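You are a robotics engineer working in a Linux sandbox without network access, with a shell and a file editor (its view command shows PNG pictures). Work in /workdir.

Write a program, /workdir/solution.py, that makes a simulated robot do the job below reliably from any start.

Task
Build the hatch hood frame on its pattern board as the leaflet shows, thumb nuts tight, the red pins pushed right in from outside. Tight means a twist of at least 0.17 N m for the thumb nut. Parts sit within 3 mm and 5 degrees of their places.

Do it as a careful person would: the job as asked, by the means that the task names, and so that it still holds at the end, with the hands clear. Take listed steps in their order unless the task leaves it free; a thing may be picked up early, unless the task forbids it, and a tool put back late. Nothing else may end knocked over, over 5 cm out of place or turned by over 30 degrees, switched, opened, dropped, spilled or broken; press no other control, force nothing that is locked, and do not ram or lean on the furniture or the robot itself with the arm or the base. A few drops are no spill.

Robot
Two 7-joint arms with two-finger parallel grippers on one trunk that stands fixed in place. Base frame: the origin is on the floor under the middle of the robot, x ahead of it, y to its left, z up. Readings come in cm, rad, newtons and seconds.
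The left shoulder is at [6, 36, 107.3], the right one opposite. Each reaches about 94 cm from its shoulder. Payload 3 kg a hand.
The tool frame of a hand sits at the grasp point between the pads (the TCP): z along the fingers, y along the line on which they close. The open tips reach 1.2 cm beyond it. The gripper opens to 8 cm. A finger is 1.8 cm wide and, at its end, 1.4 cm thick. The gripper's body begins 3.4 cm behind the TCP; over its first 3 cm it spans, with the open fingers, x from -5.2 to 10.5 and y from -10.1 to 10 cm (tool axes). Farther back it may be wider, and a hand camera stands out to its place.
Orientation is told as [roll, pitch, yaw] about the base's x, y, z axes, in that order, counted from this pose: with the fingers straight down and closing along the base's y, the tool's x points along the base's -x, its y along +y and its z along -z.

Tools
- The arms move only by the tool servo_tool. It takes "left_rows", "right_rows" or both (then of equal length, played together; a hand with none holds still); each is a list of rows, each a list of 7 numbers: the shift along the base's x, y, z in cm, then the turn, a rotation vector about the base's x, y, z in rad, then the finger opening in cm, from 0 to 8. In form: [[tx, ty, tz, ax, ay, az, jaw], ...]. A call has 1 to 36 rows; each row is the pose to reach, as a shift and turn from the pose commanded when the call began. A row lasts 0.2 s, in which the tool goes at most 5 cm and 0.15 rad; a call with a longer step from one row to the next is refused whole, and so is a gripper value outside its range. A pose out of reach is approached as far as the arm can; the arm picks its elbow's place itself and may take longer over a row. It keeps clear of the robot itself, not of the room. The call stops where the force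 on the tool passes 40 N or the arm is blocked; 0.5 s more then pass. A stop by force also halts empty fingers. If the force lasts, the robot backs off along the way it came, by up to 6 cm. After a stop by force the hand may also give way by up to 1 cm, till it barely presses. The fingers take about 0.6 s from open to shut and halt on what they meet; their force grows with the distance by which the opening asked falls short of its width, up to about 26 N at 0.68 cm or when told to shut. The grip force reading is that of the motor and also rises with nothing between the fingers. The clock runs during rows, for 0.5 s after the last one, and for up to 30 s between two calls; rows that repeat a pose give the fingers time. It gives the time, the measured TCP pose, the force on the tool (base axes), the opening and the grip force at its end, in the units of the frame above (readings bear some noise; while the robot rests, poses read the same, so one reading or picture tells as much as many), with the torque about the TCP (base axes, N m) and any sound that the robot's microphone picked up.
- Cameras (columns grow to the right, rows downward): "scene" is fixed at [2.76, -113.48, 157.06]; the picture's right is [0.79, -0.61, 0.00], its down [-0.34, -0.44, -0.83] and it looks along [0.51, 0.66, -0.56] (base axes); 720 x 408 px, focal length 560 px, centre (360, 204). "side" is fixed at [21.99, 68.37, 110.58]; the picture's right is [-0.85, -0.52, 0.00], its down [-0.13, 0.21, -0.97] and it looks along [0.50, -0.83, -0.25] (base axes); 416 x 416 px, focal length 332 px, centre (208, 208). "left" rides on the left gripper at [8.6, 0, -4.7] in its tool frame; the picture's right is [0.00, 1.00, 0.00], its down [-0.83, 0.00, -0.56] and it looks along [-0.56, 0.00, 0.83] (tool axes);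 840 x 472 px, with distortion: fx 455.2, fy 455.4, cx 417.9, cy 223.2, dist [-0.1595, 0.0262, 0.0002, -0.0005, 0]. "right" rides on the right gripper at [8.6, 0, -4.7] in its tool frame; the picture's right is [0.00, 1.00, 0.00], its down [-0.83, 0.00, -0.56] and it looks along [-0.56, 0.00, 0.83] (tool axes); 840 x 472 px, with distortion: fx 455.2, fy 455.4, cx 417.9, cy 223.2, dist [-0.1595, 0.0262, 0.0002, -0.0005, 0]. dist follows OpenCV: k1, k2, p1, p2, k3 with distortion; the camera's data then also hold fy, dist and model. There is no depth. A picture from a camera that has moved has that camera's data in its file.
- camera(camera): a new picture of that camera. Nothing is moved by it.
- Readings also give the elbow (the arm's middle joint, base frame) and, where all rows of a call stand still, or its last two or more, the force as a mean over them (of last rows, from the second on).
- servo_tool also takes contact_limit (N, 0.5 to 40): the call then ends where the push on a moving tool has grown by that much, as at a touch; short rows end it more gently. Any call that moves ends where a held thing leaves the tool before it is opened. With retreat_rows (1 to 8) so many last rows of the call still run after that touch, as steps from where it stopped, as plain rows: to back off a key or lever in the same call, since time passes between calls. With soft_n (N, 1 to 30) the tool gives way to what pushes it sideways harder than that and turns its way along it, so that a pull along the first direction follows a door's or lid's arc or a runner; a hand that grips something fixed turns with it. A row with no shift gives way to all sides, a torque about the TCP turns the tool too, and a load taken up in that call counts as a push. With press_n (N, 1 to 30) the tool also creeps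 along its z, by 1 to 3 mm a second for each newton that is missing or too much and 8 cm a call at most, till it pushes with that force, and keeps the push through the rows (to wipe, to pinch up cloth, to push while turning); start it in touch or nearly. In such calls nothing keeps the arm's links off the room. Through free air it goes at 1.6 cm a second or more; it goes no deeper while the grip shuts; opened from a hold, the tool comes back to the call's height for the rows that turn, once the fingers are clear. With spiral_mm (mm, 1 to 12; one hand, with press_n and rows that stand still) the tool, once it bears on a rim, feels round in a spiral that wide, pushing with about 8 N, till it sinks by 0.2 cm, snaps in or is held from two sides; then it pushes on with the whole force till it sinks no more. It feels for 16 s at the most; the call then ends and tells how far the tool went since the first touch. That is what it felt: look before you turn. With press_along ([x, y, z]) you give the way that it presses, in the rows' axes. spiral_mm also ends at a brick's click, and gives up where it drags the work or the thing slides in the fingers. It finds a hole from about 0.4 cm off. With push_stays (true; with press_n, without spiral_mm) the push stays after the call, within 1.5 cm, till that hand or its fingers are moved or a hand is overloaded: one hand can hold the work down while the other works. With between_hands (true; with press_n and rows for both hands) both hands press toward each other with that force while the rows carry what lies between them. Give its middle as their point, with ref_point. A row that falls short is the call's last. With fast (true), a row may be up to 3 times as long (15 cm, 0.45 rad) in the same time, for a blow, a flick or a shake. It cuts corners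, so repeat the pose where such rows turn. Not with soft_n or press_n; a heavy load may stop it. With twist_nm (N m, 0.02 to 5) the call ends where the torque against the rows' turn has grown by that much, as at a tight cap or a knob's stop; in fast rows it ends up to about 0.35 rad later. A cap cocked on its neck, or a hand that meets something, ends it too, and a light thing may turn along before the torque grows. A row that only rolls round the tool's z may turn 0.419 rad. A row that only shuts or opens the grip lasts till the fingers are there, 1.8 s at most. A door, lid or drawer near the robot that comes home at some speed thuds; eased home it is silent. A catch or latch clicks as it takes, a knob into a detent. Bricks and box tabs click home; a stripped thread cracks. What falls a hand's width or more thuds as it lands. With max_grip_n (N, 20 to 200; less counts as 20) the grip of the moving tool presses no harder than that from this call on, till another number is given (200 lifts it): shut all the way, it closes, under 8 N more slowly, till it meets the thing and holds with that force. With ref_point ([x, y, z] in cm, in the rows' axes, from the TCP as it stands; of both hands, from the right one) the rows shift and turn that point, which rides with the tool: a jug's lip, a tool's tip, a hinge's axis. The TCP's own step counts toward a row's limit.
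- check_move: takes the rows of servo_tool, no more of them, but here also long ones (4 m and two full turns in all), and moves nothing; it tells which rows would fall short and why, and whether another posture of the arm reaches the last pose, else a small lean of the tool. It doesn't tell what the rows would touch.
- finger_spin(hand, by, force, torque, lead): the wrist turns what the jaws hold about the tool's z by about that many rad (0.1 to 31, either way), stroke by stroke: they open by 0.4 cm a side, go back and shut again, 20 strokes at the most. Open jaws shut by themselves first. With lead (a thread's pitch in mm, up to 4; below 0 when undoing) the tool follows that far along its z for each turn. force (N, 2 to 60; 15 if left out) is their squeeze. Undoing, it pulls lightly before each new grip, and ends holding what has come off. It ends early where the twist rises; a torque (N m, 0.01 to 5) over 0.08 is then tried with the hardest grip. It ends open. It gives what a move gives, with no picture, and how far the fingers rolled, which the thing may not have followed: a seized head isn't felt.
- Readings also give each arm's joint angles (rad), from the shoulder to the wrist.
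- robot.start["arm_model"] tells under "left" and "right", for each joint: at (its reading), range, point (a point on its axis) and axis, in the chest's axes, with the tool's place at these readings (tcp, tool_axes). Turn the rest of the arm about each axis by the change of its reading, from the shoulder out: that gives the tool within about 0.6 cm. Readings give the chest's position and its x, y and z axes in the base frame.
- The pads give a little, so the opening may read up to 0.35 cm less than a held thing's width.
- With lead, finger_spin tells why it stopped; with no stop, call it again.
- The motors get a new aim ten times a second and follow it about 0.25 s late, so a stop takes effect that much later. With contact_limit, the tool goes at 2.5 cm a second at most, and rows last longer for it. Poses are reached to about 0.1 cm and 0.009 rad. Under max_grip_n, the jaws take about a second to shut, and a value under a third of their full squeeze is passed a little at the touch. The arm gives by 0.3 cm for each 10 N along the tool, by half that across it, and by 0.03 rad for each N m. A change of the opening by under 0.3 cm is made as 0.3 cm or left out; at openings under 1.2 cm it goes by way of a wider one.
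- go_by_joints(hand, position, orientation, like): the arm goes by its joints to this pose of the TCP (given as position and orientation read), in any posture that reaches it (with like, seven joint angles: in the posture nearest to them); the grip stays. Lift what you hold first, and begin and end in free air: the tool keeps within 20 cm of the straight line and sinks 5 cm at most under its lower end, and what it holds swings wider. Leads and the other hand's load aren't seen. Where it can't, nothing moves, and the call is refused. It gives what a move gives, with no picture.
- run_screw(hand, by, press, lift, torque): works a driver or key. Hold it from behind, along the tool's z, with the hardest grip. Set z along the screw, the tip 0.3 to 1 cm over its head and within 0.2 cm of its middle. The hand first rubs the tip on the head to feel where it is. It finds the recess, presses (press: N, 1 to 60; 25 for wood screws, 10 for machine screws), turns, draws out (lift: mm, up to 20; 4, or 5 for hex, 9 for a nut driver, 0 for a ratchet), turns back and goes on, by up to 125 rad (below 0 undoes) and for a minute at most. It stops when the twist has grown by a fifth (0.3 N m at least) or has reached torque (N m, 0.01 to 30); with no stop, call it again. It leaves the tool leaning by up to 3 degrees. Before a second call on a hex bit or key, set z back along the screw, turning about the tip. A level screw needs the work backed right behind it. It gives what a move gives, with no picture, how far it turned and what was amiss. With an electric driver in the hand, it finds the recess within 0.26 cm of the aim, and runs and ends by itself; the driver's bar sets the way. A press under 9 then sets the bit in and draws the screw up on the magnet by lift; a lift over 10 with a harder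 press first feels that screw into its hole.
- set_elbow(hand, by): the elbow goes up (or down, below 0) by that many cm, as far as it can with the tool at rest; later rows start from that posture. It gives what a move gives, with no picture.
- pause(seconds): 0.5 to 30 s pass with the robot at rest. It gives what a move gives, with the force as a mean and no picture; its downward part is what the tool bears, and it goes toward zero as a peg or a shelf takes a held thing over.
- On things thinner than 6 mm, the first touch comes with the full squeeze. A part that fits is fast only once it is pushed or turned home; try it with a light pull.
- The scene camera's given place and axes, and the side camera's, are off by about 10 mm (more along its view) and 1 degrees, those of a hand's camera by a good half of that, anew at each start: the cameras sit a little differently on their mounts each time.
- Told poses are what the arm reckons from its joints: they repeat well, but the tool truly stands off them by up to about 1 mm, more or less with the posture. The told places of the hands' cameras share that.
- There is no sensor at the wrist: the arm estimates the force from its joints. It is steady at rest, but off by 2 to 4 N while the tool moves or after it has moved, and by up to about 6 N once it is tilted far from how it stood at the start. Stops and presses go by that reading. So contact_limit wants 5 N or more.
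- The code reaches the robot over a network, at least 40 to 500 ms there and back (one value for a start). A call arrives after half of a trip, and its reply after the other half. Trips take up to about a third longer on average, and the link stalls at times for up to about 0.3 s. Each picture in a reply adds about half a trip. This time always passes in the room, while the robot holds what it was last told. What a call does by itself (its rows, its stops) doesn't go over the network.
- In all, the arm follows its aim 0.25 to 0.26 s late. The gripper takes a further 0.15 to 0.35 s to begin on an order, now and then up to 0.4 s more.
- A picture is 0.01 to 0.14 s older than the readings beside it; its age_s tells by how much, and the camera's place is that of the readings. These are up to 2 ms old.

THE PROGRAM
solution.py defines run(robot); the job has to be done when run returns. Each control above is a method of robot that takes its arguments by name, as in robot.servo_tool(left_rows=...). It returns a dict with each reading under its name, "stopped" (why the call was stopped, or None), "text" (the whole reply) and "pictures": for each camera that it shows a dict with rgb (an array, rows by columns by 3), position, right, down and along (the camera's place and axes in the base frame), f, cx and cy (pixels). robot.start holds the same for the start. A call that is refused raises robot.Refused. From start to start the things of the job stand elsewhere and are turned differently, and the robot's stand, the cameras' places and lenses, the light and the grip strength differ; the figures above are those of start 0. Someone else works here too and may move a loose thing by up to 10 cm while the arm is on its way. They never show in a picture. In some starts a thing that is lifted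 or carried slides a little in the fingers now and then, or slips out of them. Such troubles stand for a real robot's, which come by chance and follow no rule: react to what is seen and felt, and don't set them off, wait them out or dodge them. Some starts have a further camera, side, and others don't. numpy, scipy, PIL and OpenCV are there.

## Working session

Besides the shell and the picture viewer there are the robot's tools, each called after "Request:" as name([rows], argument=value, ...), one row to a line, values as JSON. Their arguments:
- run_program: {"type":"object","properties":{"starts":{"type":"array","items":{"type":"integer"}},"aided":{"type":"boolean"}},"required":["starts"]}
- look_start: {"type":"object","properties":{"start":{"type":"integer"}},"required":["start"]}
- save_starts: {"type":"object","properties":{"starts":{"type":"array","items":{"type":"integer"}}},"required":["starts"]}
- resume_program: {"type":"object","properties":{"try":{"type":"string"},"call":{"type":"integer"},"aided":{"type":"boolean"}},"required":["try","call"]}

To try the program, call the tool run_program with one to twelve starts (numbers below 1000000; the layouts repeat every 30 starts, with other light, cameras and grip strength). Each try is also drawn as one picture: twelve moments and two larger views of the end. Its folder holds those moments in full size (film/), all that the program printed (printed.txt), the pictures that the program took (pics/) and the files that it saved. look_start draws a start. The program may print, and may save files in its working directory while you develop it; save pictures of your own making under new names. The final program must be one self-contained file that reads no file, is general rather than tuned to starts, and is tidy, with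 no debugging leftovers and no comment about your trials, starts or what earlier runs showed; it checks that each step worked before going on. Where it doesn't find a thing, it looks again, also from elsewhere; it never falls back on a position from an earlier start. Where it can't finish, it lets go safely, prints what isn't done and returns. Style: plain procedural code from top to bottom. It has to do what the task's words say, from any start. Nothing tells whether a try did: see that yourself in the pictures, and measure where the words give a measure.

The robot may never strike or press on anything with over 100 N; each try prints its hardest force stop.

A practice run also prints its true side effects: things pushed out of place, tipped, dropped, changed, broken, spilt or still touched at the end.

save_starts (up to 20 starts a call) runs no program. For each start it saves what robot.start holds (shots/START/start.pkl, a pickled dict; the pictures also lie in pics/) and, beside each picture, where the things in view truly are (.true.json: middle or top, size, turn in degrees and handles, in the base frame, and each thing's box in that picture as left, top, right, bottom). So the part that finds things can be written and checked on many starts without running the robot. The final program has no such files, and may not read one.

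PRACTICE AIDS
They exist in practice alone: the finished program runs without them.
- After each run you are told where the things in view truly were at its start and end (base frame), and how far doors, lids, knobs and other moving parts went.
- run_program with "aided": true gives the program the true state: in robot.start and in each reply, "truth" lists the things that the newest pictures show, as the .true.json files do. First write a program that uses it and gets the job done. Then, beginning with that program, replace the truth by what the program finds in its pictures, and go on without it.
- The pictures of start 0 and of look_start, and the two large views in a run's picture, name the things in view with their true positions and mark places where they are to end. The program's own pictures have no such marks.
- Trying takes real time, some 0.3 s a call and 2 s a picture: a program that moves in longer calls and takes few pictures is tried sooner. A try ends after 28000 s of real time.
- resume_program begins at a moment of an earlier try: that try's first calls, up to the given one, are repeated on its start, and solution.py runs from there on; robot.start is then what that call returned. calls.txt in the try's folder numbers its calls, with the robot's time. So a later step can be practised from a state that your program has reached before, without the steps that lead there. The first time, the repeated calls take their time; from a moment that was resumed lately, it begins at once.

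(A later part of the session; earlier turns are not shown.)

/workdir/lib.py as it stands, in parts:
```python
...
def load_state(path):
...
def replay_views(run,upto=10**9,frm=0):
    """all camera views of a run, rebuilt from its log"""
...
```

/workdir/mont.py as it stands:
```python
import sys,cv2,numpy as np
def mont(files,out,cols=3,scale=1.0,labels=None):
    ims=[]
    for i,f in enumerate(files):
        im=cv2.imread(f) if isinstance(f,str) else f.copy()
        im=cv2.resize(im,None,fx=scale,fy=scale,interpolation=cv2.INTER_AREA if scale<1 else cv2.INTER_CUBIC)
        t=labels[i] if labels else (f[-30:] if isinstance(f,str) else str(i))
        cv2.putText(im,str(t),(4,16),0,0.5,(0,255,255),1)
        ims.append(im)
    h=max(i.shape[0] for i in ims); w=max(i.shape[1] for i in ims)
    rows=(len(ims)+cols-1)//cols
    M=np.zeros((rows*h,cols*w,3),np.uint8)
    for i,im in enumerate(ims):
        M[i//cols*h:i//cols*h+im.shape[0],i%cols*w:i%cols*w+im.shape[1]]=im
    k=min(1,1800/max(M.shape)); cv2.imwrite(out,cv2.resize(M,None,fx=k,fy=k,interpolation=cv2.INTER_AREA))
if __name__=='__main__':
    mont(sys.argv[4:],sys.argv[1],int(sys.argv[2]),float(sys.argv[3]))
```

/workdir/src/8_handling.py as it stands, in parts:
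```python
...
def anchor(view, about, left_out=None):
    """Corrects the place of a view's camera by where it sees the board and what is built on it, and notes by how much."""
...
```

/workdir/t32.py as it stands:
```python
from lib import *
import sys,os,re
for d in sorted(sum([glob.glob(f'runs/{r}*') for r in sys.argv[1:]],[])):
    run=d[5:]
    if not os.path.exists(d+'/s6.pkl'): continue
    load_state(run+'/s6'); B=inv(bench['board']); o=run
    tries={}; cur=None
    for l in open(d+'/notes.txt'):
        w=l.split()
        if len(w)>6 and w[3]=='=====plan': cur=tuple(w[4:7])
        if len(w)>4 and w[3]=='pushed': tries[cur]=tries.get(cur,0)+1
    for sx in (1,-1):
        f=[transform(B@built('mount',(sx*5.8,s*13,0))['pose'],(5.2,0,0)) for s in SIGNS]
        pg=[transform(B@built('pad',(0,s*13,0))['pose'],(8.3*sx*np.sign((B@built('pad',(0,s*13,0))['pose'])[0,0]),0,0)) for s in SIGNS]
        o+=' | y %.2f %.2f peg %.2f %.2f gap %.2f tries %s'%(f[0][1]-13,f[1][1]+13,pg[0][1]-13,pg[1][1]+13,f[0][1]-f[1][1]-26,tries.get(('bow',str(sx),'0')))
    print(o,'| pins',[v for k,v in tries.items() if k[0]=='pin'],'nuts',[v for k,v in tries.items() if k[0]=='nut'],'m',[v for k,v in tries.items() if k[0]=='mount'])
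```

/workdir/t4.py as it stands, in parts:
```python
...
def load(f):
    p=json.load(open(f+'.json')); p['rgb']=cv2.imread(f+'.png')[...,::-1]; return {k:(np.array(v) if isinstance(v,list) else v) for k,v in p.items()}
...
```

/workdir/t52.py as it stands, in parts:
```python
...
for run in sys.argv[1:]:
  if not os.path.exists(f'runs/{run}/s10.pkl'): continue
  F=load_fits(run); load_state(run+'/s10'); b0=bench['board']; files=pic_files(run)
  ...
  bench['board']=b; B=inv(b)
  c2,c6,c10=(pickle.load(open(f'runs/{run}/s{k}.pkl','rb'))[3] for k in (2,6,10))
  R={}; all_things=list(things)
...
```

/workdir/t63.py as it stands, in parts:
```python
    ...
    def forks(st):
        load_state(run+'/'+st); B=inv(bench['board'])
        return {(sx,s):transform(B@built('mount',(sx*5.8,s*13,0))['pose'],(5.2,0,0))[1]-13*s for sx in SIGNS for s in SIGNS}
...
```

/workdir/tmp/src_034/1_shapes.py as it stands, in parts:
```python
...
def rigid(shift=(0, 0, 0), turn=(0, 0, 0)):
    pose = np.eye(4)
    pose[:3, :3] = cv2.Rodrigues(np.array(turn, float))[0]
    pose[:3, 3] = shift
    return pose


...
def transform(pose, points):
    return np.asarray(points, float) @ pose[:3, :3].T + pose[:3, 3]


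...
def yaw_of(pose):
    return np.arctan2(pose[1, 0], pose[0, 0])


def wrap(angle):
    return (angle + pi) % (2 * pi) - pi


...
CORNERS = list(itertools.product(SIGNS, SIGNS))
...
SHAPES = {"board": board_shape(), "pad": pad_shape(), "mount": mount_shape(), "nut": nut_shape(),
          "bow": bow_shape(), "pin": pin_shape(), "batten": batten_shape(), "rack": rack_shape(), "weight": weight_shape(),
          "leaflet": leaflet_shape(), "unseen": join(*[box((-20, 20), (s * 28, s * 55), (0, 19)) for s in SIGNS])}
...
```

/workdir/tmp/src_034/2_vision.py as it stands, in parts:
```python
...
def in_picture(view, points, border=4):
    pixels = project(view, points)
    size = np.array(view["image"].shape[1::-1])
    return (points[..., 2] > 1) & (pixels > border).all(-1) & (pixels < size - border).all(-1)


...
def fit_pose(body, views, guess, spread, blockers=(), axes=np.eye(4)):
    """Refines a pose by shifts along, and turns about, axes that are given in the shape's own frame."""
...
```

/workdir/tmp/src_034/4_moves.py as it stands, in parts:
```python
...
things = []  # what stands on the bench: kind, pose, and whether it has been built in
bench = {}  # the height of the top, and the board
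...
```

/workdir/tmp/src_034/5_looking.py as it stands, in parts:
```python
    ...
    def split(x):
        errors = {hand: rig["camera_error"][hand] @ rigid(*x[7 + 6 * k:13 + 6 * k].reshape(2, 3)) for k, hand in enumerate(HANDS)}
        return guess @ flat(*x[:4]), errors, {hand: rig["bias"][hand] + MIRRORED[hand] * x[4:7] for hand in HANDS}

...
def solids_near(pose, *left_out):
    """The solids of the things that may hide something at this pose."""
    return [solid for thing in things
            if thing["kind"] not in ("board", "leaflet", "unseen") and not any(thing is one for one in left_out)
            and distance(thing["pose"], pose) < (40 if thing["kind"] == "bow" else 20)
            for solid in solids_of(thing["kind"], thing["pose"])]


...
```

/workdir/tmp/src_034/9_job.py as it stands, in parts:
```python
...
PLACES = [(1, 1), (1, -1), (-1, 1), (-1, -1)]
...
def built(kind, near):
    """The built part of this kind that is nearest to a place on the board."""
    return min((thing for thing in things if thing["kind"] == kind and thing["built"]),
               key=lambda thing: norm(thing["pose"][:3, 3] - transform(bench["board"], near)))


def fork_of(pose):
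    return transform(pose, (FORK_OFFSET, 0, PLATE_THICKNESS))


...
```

```bash
cd /workdir; export OMP_NUM_THREADS=1 OPENBLAS_NUM_THREADS=1; cat > t64.py <<'E'
from lib import *
import lib,sys
run=sys.argv[1]; load_state(run+'/s10'); lib.note=lambda *a:None
lo,hi=int(sys.argv[2]),int(sys.argv[3])
V=replay_views(run,hi,lo); B=bench['board']; keep=list(things)
for v in V:
    o=''
    for sx,s in CORNERS:
        m=built('mount',(sx*5.8,s*13,0)); f=fork_of(m['pose']); c=transform(inv(v['eye']),f)
        if not in_picture(v,c,40) or norm(c)>34: continue
        things[:]=[t for t in keep if t['kind']!='nut' or not t['built']]
        w=anchor(dict(v),m['pose'][:3,3],m); things[:]=keep
        p,q,n=fit_pose(SHAPES['mount'],[w],m['pose'],[0.05,0.08,0,0,0,0.02],solids_near(m['pose'],m),rigid(5.2*X))
        o+=' | %d %d y %.3f yaw %.3f q %.2f n %d d %.0f'%(sx,s,transform(inv(B),fork_of(p))[1]-13*s,wrap(2*yaw_of(p))/2,q,n,norm(c))
    if o: print(v['call'],v['pic'],v['hand'],o)
E
timeout 280 python t64.py 034_start42 120 720
```

```text
120 44 left  | -1 1 y -0.003 yaw 0.000 q 0.05 n 252 d 34
121 45 right  | 1 1 y 0.001 yaw -0.009 q 0.46 n 231 d 13
123 46 left  | -1 1 y -0.024 yaw -0.004 q 0.05 n 133 d 34
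124 47 right  | 1 1 y 0.049 yaw -0.001 q 0.58 n 202 d 11
127 48 right  | 1 1 y 0.038 yaw -0.007 q 0.72 n 279 d 14
136 50 right  | 1 -1 y -0.100 yaw -0.010 q 0.04 n 314 d 12
138 51 right  | 1 -1 y -0.087 yaw -0.032 q 0.13 n 290 d 11
140 52 right  | 1 -1 y -0.001 yaw 0.002 q 0.59 n 195 d 10
143 53 right  | 1 -1 y 0.006 yaw 0.002 q 0.64 n 327 d 13
152 55 right  | -1 1 y -0.108 yaw 0.012 q 0.06 n 333 d 13
154 56 right  | -1 1 y -0.077 yaw 0.044 q 0.21 n 351 d 12
157 57 right  | -1 1 y -0.000 yaw -0.003 q 0.57 n 277 d 10
160 58 right  | -1 1 y -0.010 yaw -0.003 q 0.58 n 338 d 13
168 60 right  | -1 -1 y -0.216 yaw 0.038 q 0.07 n 360 d 13
170 61 right  | -1 -1 y -0.127 yaw 0.057 q 0.22 n 346 d 12
173 62 right  | -1 -1 y -0.060 yaw 0.009 q 0.55 n 301 d 10
176 63 right  | -1 -1 y -0.091 yaw 0.019 q 0.63 n 341 d 13
180 64 left  | 1 1 y -0.020 yaw -0.007 q 0.68 n 262 d 15
183 65 left  | -1 1 y -0.008 yaw -0.003 q 0.66 n 162 d 14
189 66 left  | 1 1 y 0.024 yaw -0.003 q 0.64 n 344 d 13
191 67 left  | 1 1 y -0.000 yaw -0.004 q 0.60 n 328 d 11
193 68 left  | 1 1 y -0.020 yaw -0.006 q 0.57 n 309 d 10
197 69 left  | 1 1 y 0.047 yaw -0.004 q 0.52 n 314 d 18
344 70 left  | 1 1 y 0.049 yaw -0.003 q 0.58 n 310 d 17
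347 71 right  | 1 -1 y 0.010 yaw 0.002 q 0.70 n 317 d 13
352 72 right  | 1 -1 y -0.096 yaw -0.007 q 0.66 n 316 d 13
360 74 right  | 1 -1 y -0.095 yaw -0.012 q 0.32 n 150 d 16
362 75 right  | 1 -1 y -0.105 yaw -0.013 q 0.28 n 111 d 15
364 76 right  | 1 -1 y -0.092 yaw -0.011 q 0.33 n 100 d 15
366 77 right  | 1 -1 y -0.106 yaw -0.013 q 0.32 n 102 d 15
373 79 right  | 1 -1 y -0.095 yaw -0.008 q 0.59 n 311 d 16
442 80 right  | 1 -1 y -0.093 yaw -0.004 q 0.63 n 301 d 14 | -1 -1 y -0.062 yaw 0.013 q 0.64 n 326 d 24
446 81 left  | -1 1 y -0.013 yaw -0.001 q 0.58 n 339 d 14
454 83 left  | -1 1 y 0.027 yaw -0.008 q 0.55 n 329 d 11
456 84 left  | -1 1 y 0.042 yaw -0.009 q 0.57 n 320 d 10
460 85 left  | -1 1 y 0.027 yaw -0.008 q 0.54 n 303 d 9
464 86 left  | 1 1 y 0.057 yaw -0.005 q 0.59 n 324 d 25 | -1 1 y -0.019 yaw -0.001 q 0.62 n 297 d 14
530 87 left  | -1 1 y 0.010 yaw -0.007 q 0.58 n 353 d 12
534 88 right  | -1 -1 y -0.083 yaw 0.016 q 0.63 n 339 d 13
543 90 right  | -1 -1 y -0.057 yaw 0.014 q 0.59 n 321 d 11
545 91 right  | -1 -1 y -0.066 yaw 0.016 q 0.57 n 319 d 9
549 92 right  | -1 -1 y -0.065 yaw 0.015 q 0.56 n 316 d 9
551 93 right  | -1 -1 y -0.064 yaw 0.015 q 0.54 n 310 d 9
555 94 right  | -1 -1 y -0.068 yaw 0.015 q 0.51 n 296 d 8
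559 95 right  | 1 -1 y -0.105 yaw -0.010 q 0.67 n 302 d 24 | -1 -1 y -0.061 yaw 0.010 q 0.58 n 301 d 14
625 96 right  | -1 -1 y -0.072 yaw 0.011 q 0.60 n 296 d 16
638 98 left  | -1 1 y 0.011 yaw -0.006 q 0.57 n 341 d 25
642 99 right  | -1 1 y 0.005 yaw -0.009 q 0.42 n 333 d 25
720 118 left  | -1 1 y -0.044 yaw 0.003 q 0.63 n 370 d 26
```

```bash
cd /workdir; export OMP_NUM_THREADS=1 OPENBLAS_NUM_THREADS=1; cat > t65.py <<'E'
from lib import *
import lib,sys,time
lib.note=lambda *a:None
out=[]
for run in sys.argv[1:]:
    if not glob.glob(f'runs/{run}/s10.pkl'): continue
    calls=[pickle.load(open(f'runs/{run}/s{k}.pkl','rb'))[3] for k in range(11)]
    load_state(run+'/s10'); B=bench['board']; keep=list(things)
    last={}
    for l in open(f'runs/{run}/notes.txt'):
        w=l.split()
        if len(w)>4 and w[3]=='fork': last[int(w[4]),int(w[5])]=int(w[0])
    V=replay_views(run,calls[10],calls[6])
    for k,(sx,s) in enumerate(PLACES):
        m=built('mount',(sx*5.8,s*13,0)); f=fork_of(m['pose']); rows=[]
        for v in V:
            c=transform(inv(v['eye']),f)
            if v['call']<last[sx,s] or not in_picture(v,c,40) or norm(c)>26: continue
            r=[]
            for kinds in (('board','pad','mount'),('board',)):
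                things[:]=[t if t['kind'] in kinds else {**t,'built':False} for t in keep if t is not m and t['kind']!='nut']+[{**m,'built':False}]
                w=anchor(dict(v),f); things[:]=keep
                p,q,n=fit_pose(SHAPES['mount'],[w],m['pose'],[0.05,0.08,0,0,0,0.02],solids_near(m['pose'],m),rigid(5.2*X))
                r+=[transform(inv(B),fork_of(p))[1]-13*s]
            if q>0.45: rows.append(r+[v['call']==last[sx,s],norm(c)])
        A=np.array(rows); out.append((run,sx,s,A))
        print(run,sx,s,'all',A[:,0].round(2),'%.3f'%A[:,0].std(),'board',A[:,1].round(2),'%.3f'%A[:,1].std(),flush=True)
pickle.dump(out,open('tmp/forks.pkl','wb'))
for j in (0,1): print(np.sqrt(np.mean([A[:,j].var(ddof=1) for *_,A in out if len(A)>1])))
E
time timeout 500 python t65.py 034_start39 034_start41 034_start42 034_start43 034_start44 034_start45 034_start46 034_start47 034_start48 034_start49 034_start50
```

```text
034_start39 1 1 all [ 0.02  0.    0.02  0.01 -0.  ] 0.009 board [0.02 0.   0.01 0.01 0.01] 0.006
034_start39 1 -1 all [-0.01 -0.01 -0.03 -0.03] 0.008 board [-0.01  0.02 -0.   -0.01] 0.012
034_start39 -1 1 all [0.07 0.04 0.05 0.04 0.05 0.04 0.01 0.04] 0.013 board [0.04 0.06 0.08 0.07 0.07 0.06 0.05 0.06] 0.010
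034_start39 -1 -1 all [ 0.    0.    0.03  0.03 -0.01 -0.04] 0.024 board [-0.    0.01  0.    0.04  0.05 -0.03] 0.028
034_start41 1 1 all [-0.05 -0.02 -0.01 -0.04  0.02 -0.    0.01] 0.024 board [-0.07 -0.04 -0.04 -0.07 -0.03 -0.03 -0.01] 0.021
034_start41 1 -1 all [-0.09 -0.06 -0.08 -0.08] 0.010 board [-0.09 -0.07 -0.11 -0.1 ] 0.012
034_start41 -1 1 all [0.04 0.09 0.08 0.08] 0.020 board [0.03 0.06 0.05 0.07] 0.012
034_start41 -1 -1 all [-0.06 -0.03 -0.03 -0.03 -0.04 -0.03 -0.07 -0.08] 0.018 board [-0.05 -0.03 -0.03 -0.03 -0.04 -0.03 -0.04 -0.06] 0.009
034_start42 1 1 all [-0.02  0.03  0.   -0.02  0.05  0.05  0.06] 0.031 board [0.02 0.05 0.05 0.01 0.06 0.04 0.08] 0.021
034_start42 1 -1 all [-0.1  -0.09 -0.1  -0.11] 0.005 board [-0.11 -0.11 -0.12 -0.13] 0.007
034_start42 -1 1 all [-0.01  0.03  0.04  0.03 -0.02  0.01] 0.023 board [-0.01  0.01  0.01  0.02 -0.02  0.01] 0.016
034_start42 -1 -1 all [-0.08 -0.06 -0.07 -0.06 -0.06 -0.06 -0.07 -0.07] 0.006 board [-0.08 -0.05 -0.05 -0.05 -0.05 -0.05 -0.05 -0.06] 0.010
034_start43 1 1 all [-0.07 -0.08 -0.09 -0.13 -0.02 -0.02 -0.03] 0.039 board [-0.07 -0.09 -0.08 -0.09 -0.04 -0.07 -0.06] 0.016
034_start43 1 -1 all [-0.08 -0.09 -0.09 -0.08 -0.09] 0.007 board [-0.08 -0.08 -0.08 -0.06 -0.08] 0.008
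034_start43 -1 1 all [0.03 0.04 0.04 0.05 0.11 0.16 0.03 0.07] 0.043 board [0.02 0.02 0.03 0.03 0.04 0.01 0.01 0.02] 0.009
034_start43 -1 -1 all [-0.07 -0.1  -0.1  -0.09 -0.1  -0.09] 0.011 board [-0.07 -0.09 -0.09 -0.09 -0.07 -0.07] 0.010
034_start44 1 1 all [-0.03 -0.02 -0.03 -0.03  0.01  0.01  0.01] 0.020 board [-0.02 -0.02 -0.03 -0.05 -0.04 -0.02  0.01] 0.019
034_start44 1 -1 all [-0.06 -0.06 -0.06 -0.08] 0.007 board [-0.06 -0.04 -0.05 -0.06] 0.008
034_start44 -1 1 all [0.05 0.1  0.06 0.08 0.08 0.08 0.08 0.06 0.08] 0.015 board [0.05 0.1  0.07 0.08 0.09 0.08 0.08 0.06 0.08] 0.013
034_start44 -1 -1 all [0.05 0.07 0.07 0.08 0.04 0.06 0.06] 0.012 board [0.05 0.09 0.08 0.09 0.1  0.05 0.05] 0.020
034_start45 1 1 all [0.02 0.02 0.01 0.01 0.04 0.03] 0.009 board [0.02 0.01 0.   0.   0.03 0.  ] 0.011
034_start45 1 -1 all [-0.06 -0.08 -0.08 -0.08 -0.08 -0.07 -0.07 -0.08] 0.009 board [-0.06 -0.08 -0.09 -0.08 -0.09 -0.06 -0.06 -0.06] 0.013
034_start45 -1 1 all [-0.    0.02  0.03  0.03  0.02  0.03] 0.012 board [-0.    0.01  0.02  0.02  0.01  0.03] 0.009
034_start45 -1 -1 all [ 0.01  0.01 -0.  ] 0.005 board [0.01 0.03 0.01] 0.008
034_start46 1 1 all [ 0.05 -0.   -0.   -0.    0.04  0.04  0.04] 0.023 board [ 0.04 -0.01 -0.03 -0.03  0.02  0.02  0.03] 0.027
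034_start46 1 -1 all [-0.05 -0.06 -0.06 -0.06 -0.07 -0.07] 0.009 board [-0.05 -0.06 -0.06 -0.04 -0.06 -0.06] 0.009
034_start46 -1 1 all [0.   0.03 0.03 0.01 0.03 0.02] 0.010 board [ 0.    0.02  0.01 -0.01  0.02  0.01] 0.011
034_start46 -1 -1 all [ 0.01 -0.03 -0.03] 0.019 board [0.01 0.02 0.01] 0.007
034_start47 1 1 all [ 0.   -0.05 -0.05 -0.05  0.   -0.02  0.  ] 0.025 board [-0.06 -0.06 -0.06 -0.07 -0.02 -0.02 -0.01] 0.021
034_start47 1 -1 all [-0.05 -0.03 -0.07 -0.06] 0.017 board [-0.06 -0.   -0.07 -0.06] 0.024
034_start47 -1 1 all [0.04 0.09 0.1  0.1  0.1  0.11 0.1  0.09 0.11 0.07 0.09] 0.018 board [0.04 0.05 0.06 0.06 0.06 0.06 0.06 0.06 0.07 0.05 0.07] 0.009
034_start47 -1 -1 all [-0.02 -0.    0.01  0.  ] 0.012 board [-0.03 -0.02  0.01 -0.  ] 0.013
034_start48 1 1 all [-0.03 -0.05 -0.06 -0.04 -0.01 -0.   -0.  ] 0.022 board [-0.04 -0.07 -0.08 -0.08 -0.04 -0.05 -0.03] 0.021
034_start48 1 -1 all [-0.05 -0.03 -0.04 -0.04 -0.05] 0.008 board [-0.06 -0.05 -0.04 -0.04 -0.05] 0.008
034_start48 -1 1 all [-0.   -0.04 -0.04 -0.05 -0.05 -0.05 -0.05 -0.02 -0.01] 0.017 board [-0.   -0.02 -0.03 -0.07 -0.07 -0.04 -0.06 -0.02  0.01] 0.027
034_start48 -1 -1 all [-0.08 -0.08 -0.08 -0.08 -0.08 -0.07 -0.08 -0.08] 0.004 board [-0.08 -0.09 -0.09 -0.09 -0.09 -0.08 -0.06 -0.08] 0.009
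034_start49 1 1 all [-0.01  0.01  0.01  0.01  0.04  0.02  0.05] 0.021 board [-0.02 -0.   -0.   -0.03  0.03  0.02  0.05] 0.025
034_start49 1 -1 all [-0.03 -0.03 -0.05 -0.05] 0.011 board [-0.03 -0.02 -0.03 -0.06] 0.015
034_start49 -1 1 all [0.07 0.05 0.05 0.05 0.05 0.05 0.05 0.06] 0.006 board [ 0.07  0.04 -0.02  0.01  0.03 -0.03  0.04  0.06] 0.034
034_start49 -1 -1 all [-0.01  0.   -0.   -0.   -0.02 -0.02] 0.008 board [-0.    0.02  0.02  0.03  0.01  0.01] 0.009
034_start50 1 1 all [-0.06 -0.04 -0.04 -0.05 -0.04] 0.011 board [-0.06 -0.06 -0.05 -0.05 -0.05] 0.005
034_start50 1 -1 all [-0.11 -0.08 -0.09 -0.1 ] 0.010 board [-0.11 -0.09 -0.11 -0.13] 0.012
034_start50 -1 1 all [ 0.04  0.01  0.    0.   -0.02 -0.01  0.01  0.01] 0.014 board [ 0.04  0.    0.    0.   -0.   -0.02  0.01  0.01] 0.015
034_start50 -1 -1 all [-0.01 -0.03 -0.03] 0.007 board [-0.01 -0.01 -0.02] 0.003
0.01872744758093105
0.017058274222819546
real	1m23.664s
user	1m21.829s
sys	0m0.738s
```

```bash
cd /workdir; grep -E "NONE|clear|pluck|right" tmp/mc_pin.txt; echo; grep -E "NONE|clear|pluck" tmp/mc_nut.txt; echo; grep -E "NONE|clear|pluck" tmp/mc_mount.txt; tail -3 tmp/mc_pin.txt
```

```text
034_start49/s12 pin h 15.2 at [-21.5  -18.56  -0.46   0.     0.    -2.01] clear 5s
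034_start50/s12 pin h 19.3 at [-14.26 -11.91  -0.46   0.     0.     1.53] NONE 24s
034_start50/s12 pin h 15.5 at [ -9.75 -27.68  -0.46   0.     0.     1.24] clear 13s
034_start50/s12 pin h 19.3 at [-12.22 -26.42  -0.46   0.     0.    -0.61] clear 16s
034_start45/s13 pin h 6.1 at [  8.69 -17.6    0.1   -0.    -0.23   2.42] NONE 15s
034_start45/s13 pin h 6.1 at [ -6.52 -22.95   1.37  -1.93  -1.57   0.  ] NONE 20s
034_start44/s15 pin h 19.4 at [-16.24  -4.63  -0.46   0.     0.     0.82] NONE 20s
034_start43/s13 pin h 6.1 at [  5.4  -17.8   -0.46   0.     0.     2.99] clear 3s
034_start43/s13 pin h 6.0 at [ -8.89 -24.29  -0.46   0.     0.     1.72] pluck 18s
034_start43/s13 pin h 6.0 at [  1.35 -17.94  -0.46   0.     0.     0.01] clear 3s
034_start47/s13 pin h 6.0 at [ -3.91 -25.26   0.32   0.    -0.33  -2.19] pluck 14s
034_start47/s13 pin h 6.0 at [  7.96 -17.64   0.08   0.    -0.22   2.51] NONE 13s
034_start47/s13 pin h 6.0 at [  5.43 -17.84   0.1    0.    -0.23   1.92] pluck 21s
034_start47/s13 pin h 6.0 at [-11.34 -22.94   0.1    0.    -0.23   0.78] NONE 17s
034_start47/s14 pin h 10.6 at [-27.8  -11.46   1.37  -1.4   -1.57   0.  ] right 4s
034_start50/s13 pin h 6.1 at [-11.61 -25.56  -0.46   0.     0.     1.69] clear 17s

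034_start39/s6 nut h 2.4 at [-17.16   4.03   0.7   -3.14  -0.     2.99] clear 16s
034_start39/s6 nut h 5.3 at [ 2.4   7.63  1.9   3.14 -0.   -0.47] pluck 13s
034_start40/s6 nut h 3.6 at [-9.88  8.29  1.9  -3.14 -0.   -1.83] pluck 21s
034_start40/s6 nut h 3.6 at [-14.06   5.38  -0.03   3.14   1.57  -0.  ] pluck 21s
034_start49/s8 nut h 6.2 at [-4.58 29.21 -0.03  0.    1.57 -0.5 ] pluck 28s
034_start49/s7 nut h 2.4 at [-17.62   4.26   0.71  -3.14  -0.01   1.55] pluck 23s
034_start49/s9 nut h 3.4 at [-17.05   2.78   0.7   -3.14  -0.    -3.1 ] pluck 21s
034_start41/s8 nut h 6.3 at [-20.69  24.37   0.72   3.13  -0.01  -2.86] pluck 25s
034_start44/s8 nut h 6.3 at [-14.95   6.36  -0.56   0.     1.    -1.57] pluck 26s
034_start44/s8 nut h 6.3 at [-11.5    8.2    1.9   -3.14   0.    -1.81] pluck 28s
034_start46/s7 nut h 2.4 at [-14.65   3.36  -0.03   0.     1.57  -1.78] clear 16s
034_start46/s7 nut h 2.4 at [-13.83  -1.3   -0.03   0.     1.57  -2.69] clear 12s
034_start39/s8 nut h 6.2 at [-9.76 19.48  0.71 -3.14 -0.01  1.89] pluck 26s
034_start39/s8 nut h 6.2 at [-14.56  31.18  -0.03   3.14   1.57  -2.66] clear 21s
034_start42/s8 nut h 6.3 at [-4.58 31.2  -0.03  0.    1.57  0.48] pluck 20s
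034_start42/s8 nut h 6.3 at [-10.99  20.46   0.7   -3.14  -0.    -0.49] pluck 20s
034_start42/s8 nut h 5.4 at [-13.1   22.45   0.7    3.14  -0.    -2.12] pluck 20s
034_start47/s9 nut h 1.4 at [-16.42  13.06  -0.03   3.14   1.57   2.38] pluck 22s
034_start48/s8 nut h 6.2 at [-14.76  32.57  -0.03   0.     1.57  -2.91] clear 13s

034_start47/s3 mount h 5.5 at [  3.62 -18.42   0.26   1.73  -0.     0.07] clear 6s
034_start50/s4 mount h 6.7 at [ -7.42 -22.72   1.84  -1.59   0.25   2.09] clear 9s
034_start44/s3 mount h 6.2 at [  6.94 -14.48   2.86   1.53   0.34  -0.69] clear 5s
034_start49/s3 mount h 5.9 at [  3.29 -18.06  -0.55   0.48  -0.     0.  ] clear 9s
034_start49/s3 mount h 5.7 at [  2.88 -19.42  -0.65  -0.4   -0.     0.11] clear 10s
034_start42/s3 mount h 3.9 at [ -3.32 -29.78   0.26   1.73   0.     0.05] clear 9s
034_start42/s3 mount h 5.2 at [  2.58 -18.81  -0.45  -0.57  -0.    -0.05] clear 10s
034_start45/s3 mount h 6.1 at [  3.67 -18.27  -0.61   0.43  -0.    -0.  ] clear 9s
034_start39/s3 mount h 5.6 at [  4.26 -17.68  -0.44   0.58   0.    -0.  ] clear 8s
034_start39/s3 mount h 5.0 at [  6.26 -19.73  -0.38  -0.62  -0.     0.03] clear 8s
034_start50/s13 pin h 3.1 at [-16.83 -26.59  -0.46   0.     0.     1.4 ] fit! 1s
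034_start50/s13 pin h 3.1 at [-19.54 -26.79  -0.46   0.     0.     1.07] fit! 1s
034_start50/s13 pin h 3.1 at [-20.06 -23.38  -0.46   0.     0.     0.99] fit! 1s
```

```bash
cd /workdir; export OMP_NUM_THREADS=1 OPENBLAS_NUM_THREADS=1; python t32.py 01 02 031 2>&1 | cut -c1-170
```

```text
014_start0 | y -0.01 -0.05 peg -0.03 -0.10 gap 0.05 tries None | y -0.01 -0.05 peg -0.05 -0.12 gap 0.04 tries None | pins [] nuts [] m []
015_start4 | y -0.05 0.03 peg -0.06 -0.02 gap -0.09 tries None | y 0.01 0.07 peg 0.06 -0.02 gap -0.06 tries None | pins [] nuts [] m []
015_start5 | y 0.06 0.01 peg 0.02 0.00 gap 0.05 tries None | y 0.01 -0.02 peg -0.05 0.02 gap 0.03 tries None | pins [] nuts [] m []
015_start6 | y 0.03 -0.07 peg -0.05 -0.04 gap 0.10 tries None | y 0.03 0.05 peg -0.03 0.01 gap -0.02 tries None | pins [] nuts [] m []
016_start10 | y 0.05 -0.04 peg 0.05 -0.03 gap 0.09 tries None | y 0.02 -0.04 peg 0.04 -0.05 gap 0.06 tries None | pins [] nuts [1, 1] m [1, 1, 1, 1]
016_start11 | y -0.01 -0.06 peg 0.05 -0.07 gap 0.06 tries None | y 0.00 -0.02 peg -0.06 -0.07 gap 0.02 tries None | pins [] nuts [1, 2] m [1, 1, 1, 1]
016_start12 | y -0.04 -0.02 peg -0.02 0.00 gap -0.02 tries 1 | y -0.02 -0.06 peg 0.05 -0.02 gap 0.04 tries None | pins [] nuts [1, 2, 1, 1] m [1, 1, 1, 1]
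016_start13 | y 0.17 -0.03 peg 0.13 -0.00 gap 0.19 tries None | y -0.03 -0.03 peg -0.00 -0.01 gap 0.00 tries None | pins [] nuts [2, 2, 1, 1] m [1, 1, 1, 1]
016_start14 | y 0.05 -0.02 peg 0.03 -0.01 gap 0.08 tries None | y -0.04 -0.02 peg 0.02 -0.09 gap -0.01 tries None | pins [] nuts [2] m [1, 1, 1, 1]
016_start16 | y -0.00 0.01 peg 0.05 0.03 gap -0.01 tries None | y 0.02 0.09 peg 0.04 0.05 gap -0.06 tries None | pins [] nuts [2] m [1, 1, 1, 1]
016_start3 | y 0.00 -0.03 peg 0.02 -0.02 gap 0.03 tries None | y 0.08 0.00 peg 0.06 -0.01 gap 0.07 tries None | pins [] nuts [2, 1] m [1, 1, 1, 1]
016_start7 | y -0.05 -0.01 peg 0.01 -0.02 gap -0.04 tries 1 | y -0.04 0.00 peg -0.03 -0.06 gap -0.04 tries 1 | pins [] nuts [1, 2, 1, 2] m [1, 1, 1, 1]
016_start8 | y 0.02 -0.00 peg -0.02 -0.08 gap 0.02 tries None | y -0.04 0.04 peg -0.04 0.03 gap -0.08 tries None | pins [] nuts [1, 2, 1, 1] m [1, 1, 1, 1]
016_start9 | y 0.07 0.01 peg 0.00 -0.01 gap 0.06 tries None | y -0.05 -0.04 peg -0.03 -0.00 gap -0.01 tries None | pins [] nuts [1, 17] m [1, 1, 1, 1]
020_start17 | y 0.14 -0.03 peg 0.12 -0.00 gap 0.17 tries 1 | y 0.08 -0.02 peg 0.11 0.03 gap 0.10 tries 1 | pins [1, 1, 1, 1] nuts [2, 2, 2, 1] m [3, 1, 1, 1]
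020_start18 | y 0.12 -0.07 peg 0.07 -0.11 gap 0.18 tries None | y 0.02 -0.06 peg 0.10 -0.04 gap 0.07 tries None | pins [] nuts [1, 2, 1] m [1, 1, 1, 1]
020_start19 | y 0.06 -0.04 peg -0.01 0.03 gap 0.10 tries 1 | y -0.01 0.00 peg 0.07 -0.02 gap -0.01 tries 1 | pins [1, 1, 1, 1] nuts [1, 2, 2, 1] m [1, 1, 1, 1]
020_start20 | y 0.11 0.02 peg -0.06 0.02 gap 0.09 tries 1 | y -0.03 0.08 peg -0.00 0.02 gap -0.10 tries 14 | pins [2, 1, 1, 1] nuts [2, 1, 1, 1] m [1, 1, 1, 1]
020_start21 | y 0.09 0.02 peg 0.12 -0.00 gap 0.07 tries 1 | y 0.05 0.01 peg 0.12 -0.03 gap 0.04 tries 1 | pins [1, 2, 1] nuts [1, 1, 1, 1] m [1, 1, 1, 1]
020_start22 | y -0.04 0.03 peg 0.00 -0.05 gap -0.08 tries 1 | y 0.02 0.07 peg 0.04 0.08 gap -0.05 tries 1 | pins [1, 1, 1, 1] nuts [1, 1, 1, 1] m [1, 1, 1, 1]
020_start24 | y 0.03 -0.03 peg -0.03 -0.07 gap 0.05 tries 1 | y 0.04 -0.02 peg -0.01 0.00 gap 0.06 tries 1 | pins [1, 1, 1, 1] nuts [1, 1, 1, 1] m [1, 1, 1, 1]
020_start25 | y 0.11 0.03 peg 0.01 -0.02 gap 0.09 tries 1 | y -0.01 0.01 peg 0.03 -0.04 gap -0.02 tries 1 | pins [2, 1, 2, 1] nuts [1, 2, 1, 1] m [1, 1, 1, 1]
020_start26 | y 0.07 -0.07 peg 0.06 -0.10 gap 0.14 tries 1 | y 0.09 0.03 peg 0.09 -0.09 gap 0.06 tries 1 | pins [2, 1, 1, 2] nuts [1, 1, 2, 1] m [1, 1, 1, 1]
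```

```bash
cd /workdir; for d in runs/034_* runs/035_* runs/033_* runs/032_* runs/031_*; do echo $d $(stat -c %y $d/solution.py $d/notes.txt $d/film.png | cut -c12-19) $(tail -1 $d/notes.txt | cut -c1-200); done; ls -l --time-style=full-iso runs/034_start44/s*.pkl | awk '{print $7,$9}' | sort | head -30
```

```text
runs/034_start39 08:37:54 09:53:48 00:00:00 894 2344 p158 cpu {'OPENBLAS_NUM_THREADS': '1', 'OMP_NUM_THREADS': '1'} 2 366.402 MB 203
runs/034_start40 08:37:54 09:41:29 00:00:00 721 1892 p141 cpu {'OPENBLAS_NUM_THREADS': '1', 'OMP_NUM_THREADS': '1'} 2 307.888 MB 201
runs/034_start41 08:37:54 09:42:27 00:00:00 917 1930 p179 cpu {'OPENBLAS_NUM_THREADS': '1', 'OMP_NUM_THREADS': '1'} 2 299.496 MB 187
runs/034_start42 08:38:17 11:11:39 00:00:00 1696 4284 p416 cpu {'OPENBLAS_NUM_THREADS': '1', 'OMP_NUM_THREADS': '1'} 2 927.857 MB 207
runs/034_start43 08:37:51 09:41:16 00:00:00 882 1909 p166 cpu {'OPENBLAS_NUM_THREADS': '1', 'OMP_NUM_THREADS': '1'} 2 296.63 MB 191
runs/034_start44 08:38:13 09:47:21 00:00:00 897 2083 p171 cpu {'OPENBLAS_NUM_THREADS': '1', 'OMP_NUM_THREADS': '1'} 2 294.889 MB 185
runs/034_start45 08:38:40 09:43:44 00:00:00 896 1930 p173 cpu {'OPENBLAS_NUM_THREADS': '1', 'OMP_NUM_THREADS': '1'} 2 309.842 MB 196
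runs/034_start46 08:38:41 09:40:36 00:00:00 872 1835 p166 cpu {'OPENBLAS_NUM_THREADS': '1', 'OMP_NUM_THREADS': '1'} 2 281.198 MB 204
runs/034_start47 08:38:38 10:03:28 00:00:00 983 2371 p204 cpu {'OPENBLAS_NUM_THREADS': '1', 'OMP_NUM_THREADS': '1'} 2 954.973 MB 352
runs/034_start48 08:38:13 09:45:58 00:00:00 955 2007 p196 cpu {'OPENBLAS_NUM_THREADS': '1', 'OMP_NUM_THREADS': '1'} 2 304.476 MB 200
runs/034_start49 08:38:18 09:51:04 00:00:00 942 2149 p188 cpu {'OPENBLAS_NUM_THREADS': '1', 'OMP_NUM_THREADS': '1'} 2 449.031 MB 277
runs/034_start50 08:38:37 09:46:21 00:00:00 908 2095 p176 cpu {'OPENBLAS_NUM_THREADS': '1', 'OMP_NUM_THREADS': '1'} 2 332.553 MB 209
runs/035_start42 11:27:48 13:35:53 00:00:00 1315 3310 p207 cpu {'OPENBLAS_NUM_THREADS': '1', 'OMP_NUM_THREADS': '1'} 2 635.777 MB 167
runs/033_start32 08:29:39 08:36:50 00:00:00 163 497 p24 cpu {'OPENBLAS_NUM_THREADS': '1', 'OMP_NUM_THREADS': '1'} 2 135.557 MB 185
runs/032_start32 07:45:05 08:25:38 00:00:00 306 1303 p58 cpu {'OPENBLAS_NUM_THREADS': '1', 'OMP_NUM_THREADS': '1'} 2 1113.958 MB 203
runs/031_start29 06:53:34 07:37:43 00:00:00 710 1509 p54 cpu {'OPENBLAS_NUM_THREADS': '1', 'OMP_NUM_THREADS': '1'} 2 83.92 MB 150
08:48:18.566348391 runs/034_start44/s0.pkl
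08:49:49.141274872 runs/034_start44/s1.pkl
08:51:38.932852991 runs/034_start44/s2.pkl
08:55:02.968843828 runs/034_start44/s3.pkl
08:56:10.389983443 runs/034_start44/s4.pkl
08:57:21.796837593 runs/034_start44/s5.pkl
08:58:34.879395865 runs/034_start44/s6.pkl
09:07:33.920810103 runs/034_start44/s7.pkl
09:14:09.792089761 runs/034_start44/s8.pkl
09:20:56.272774071 runs/034_start44/s9.pkl
09:27:47.927625271 runs/034_start44/s10.pkl
09:31:20.254055253 runs/034_start44/s11.pkl
09:33:08.948741167 runs/034_start44/s12.pkl
09:36:59.364730819 runs/034_start44/s13.pkl
09:38:04.528727893 runs/034_start44/s14.pkl
09:40:51.856720378 runs/034_start44/s15.pkl
09:42:54.016714892 runs/034_start44/s16.pkl
09:44:00.548814454 runs/034_start44/s17.pkl
09:45:16.721548128 runs/034_start44/s18.pkl
09:47:16.708703095 runs/034_start44/s19.pkl
```

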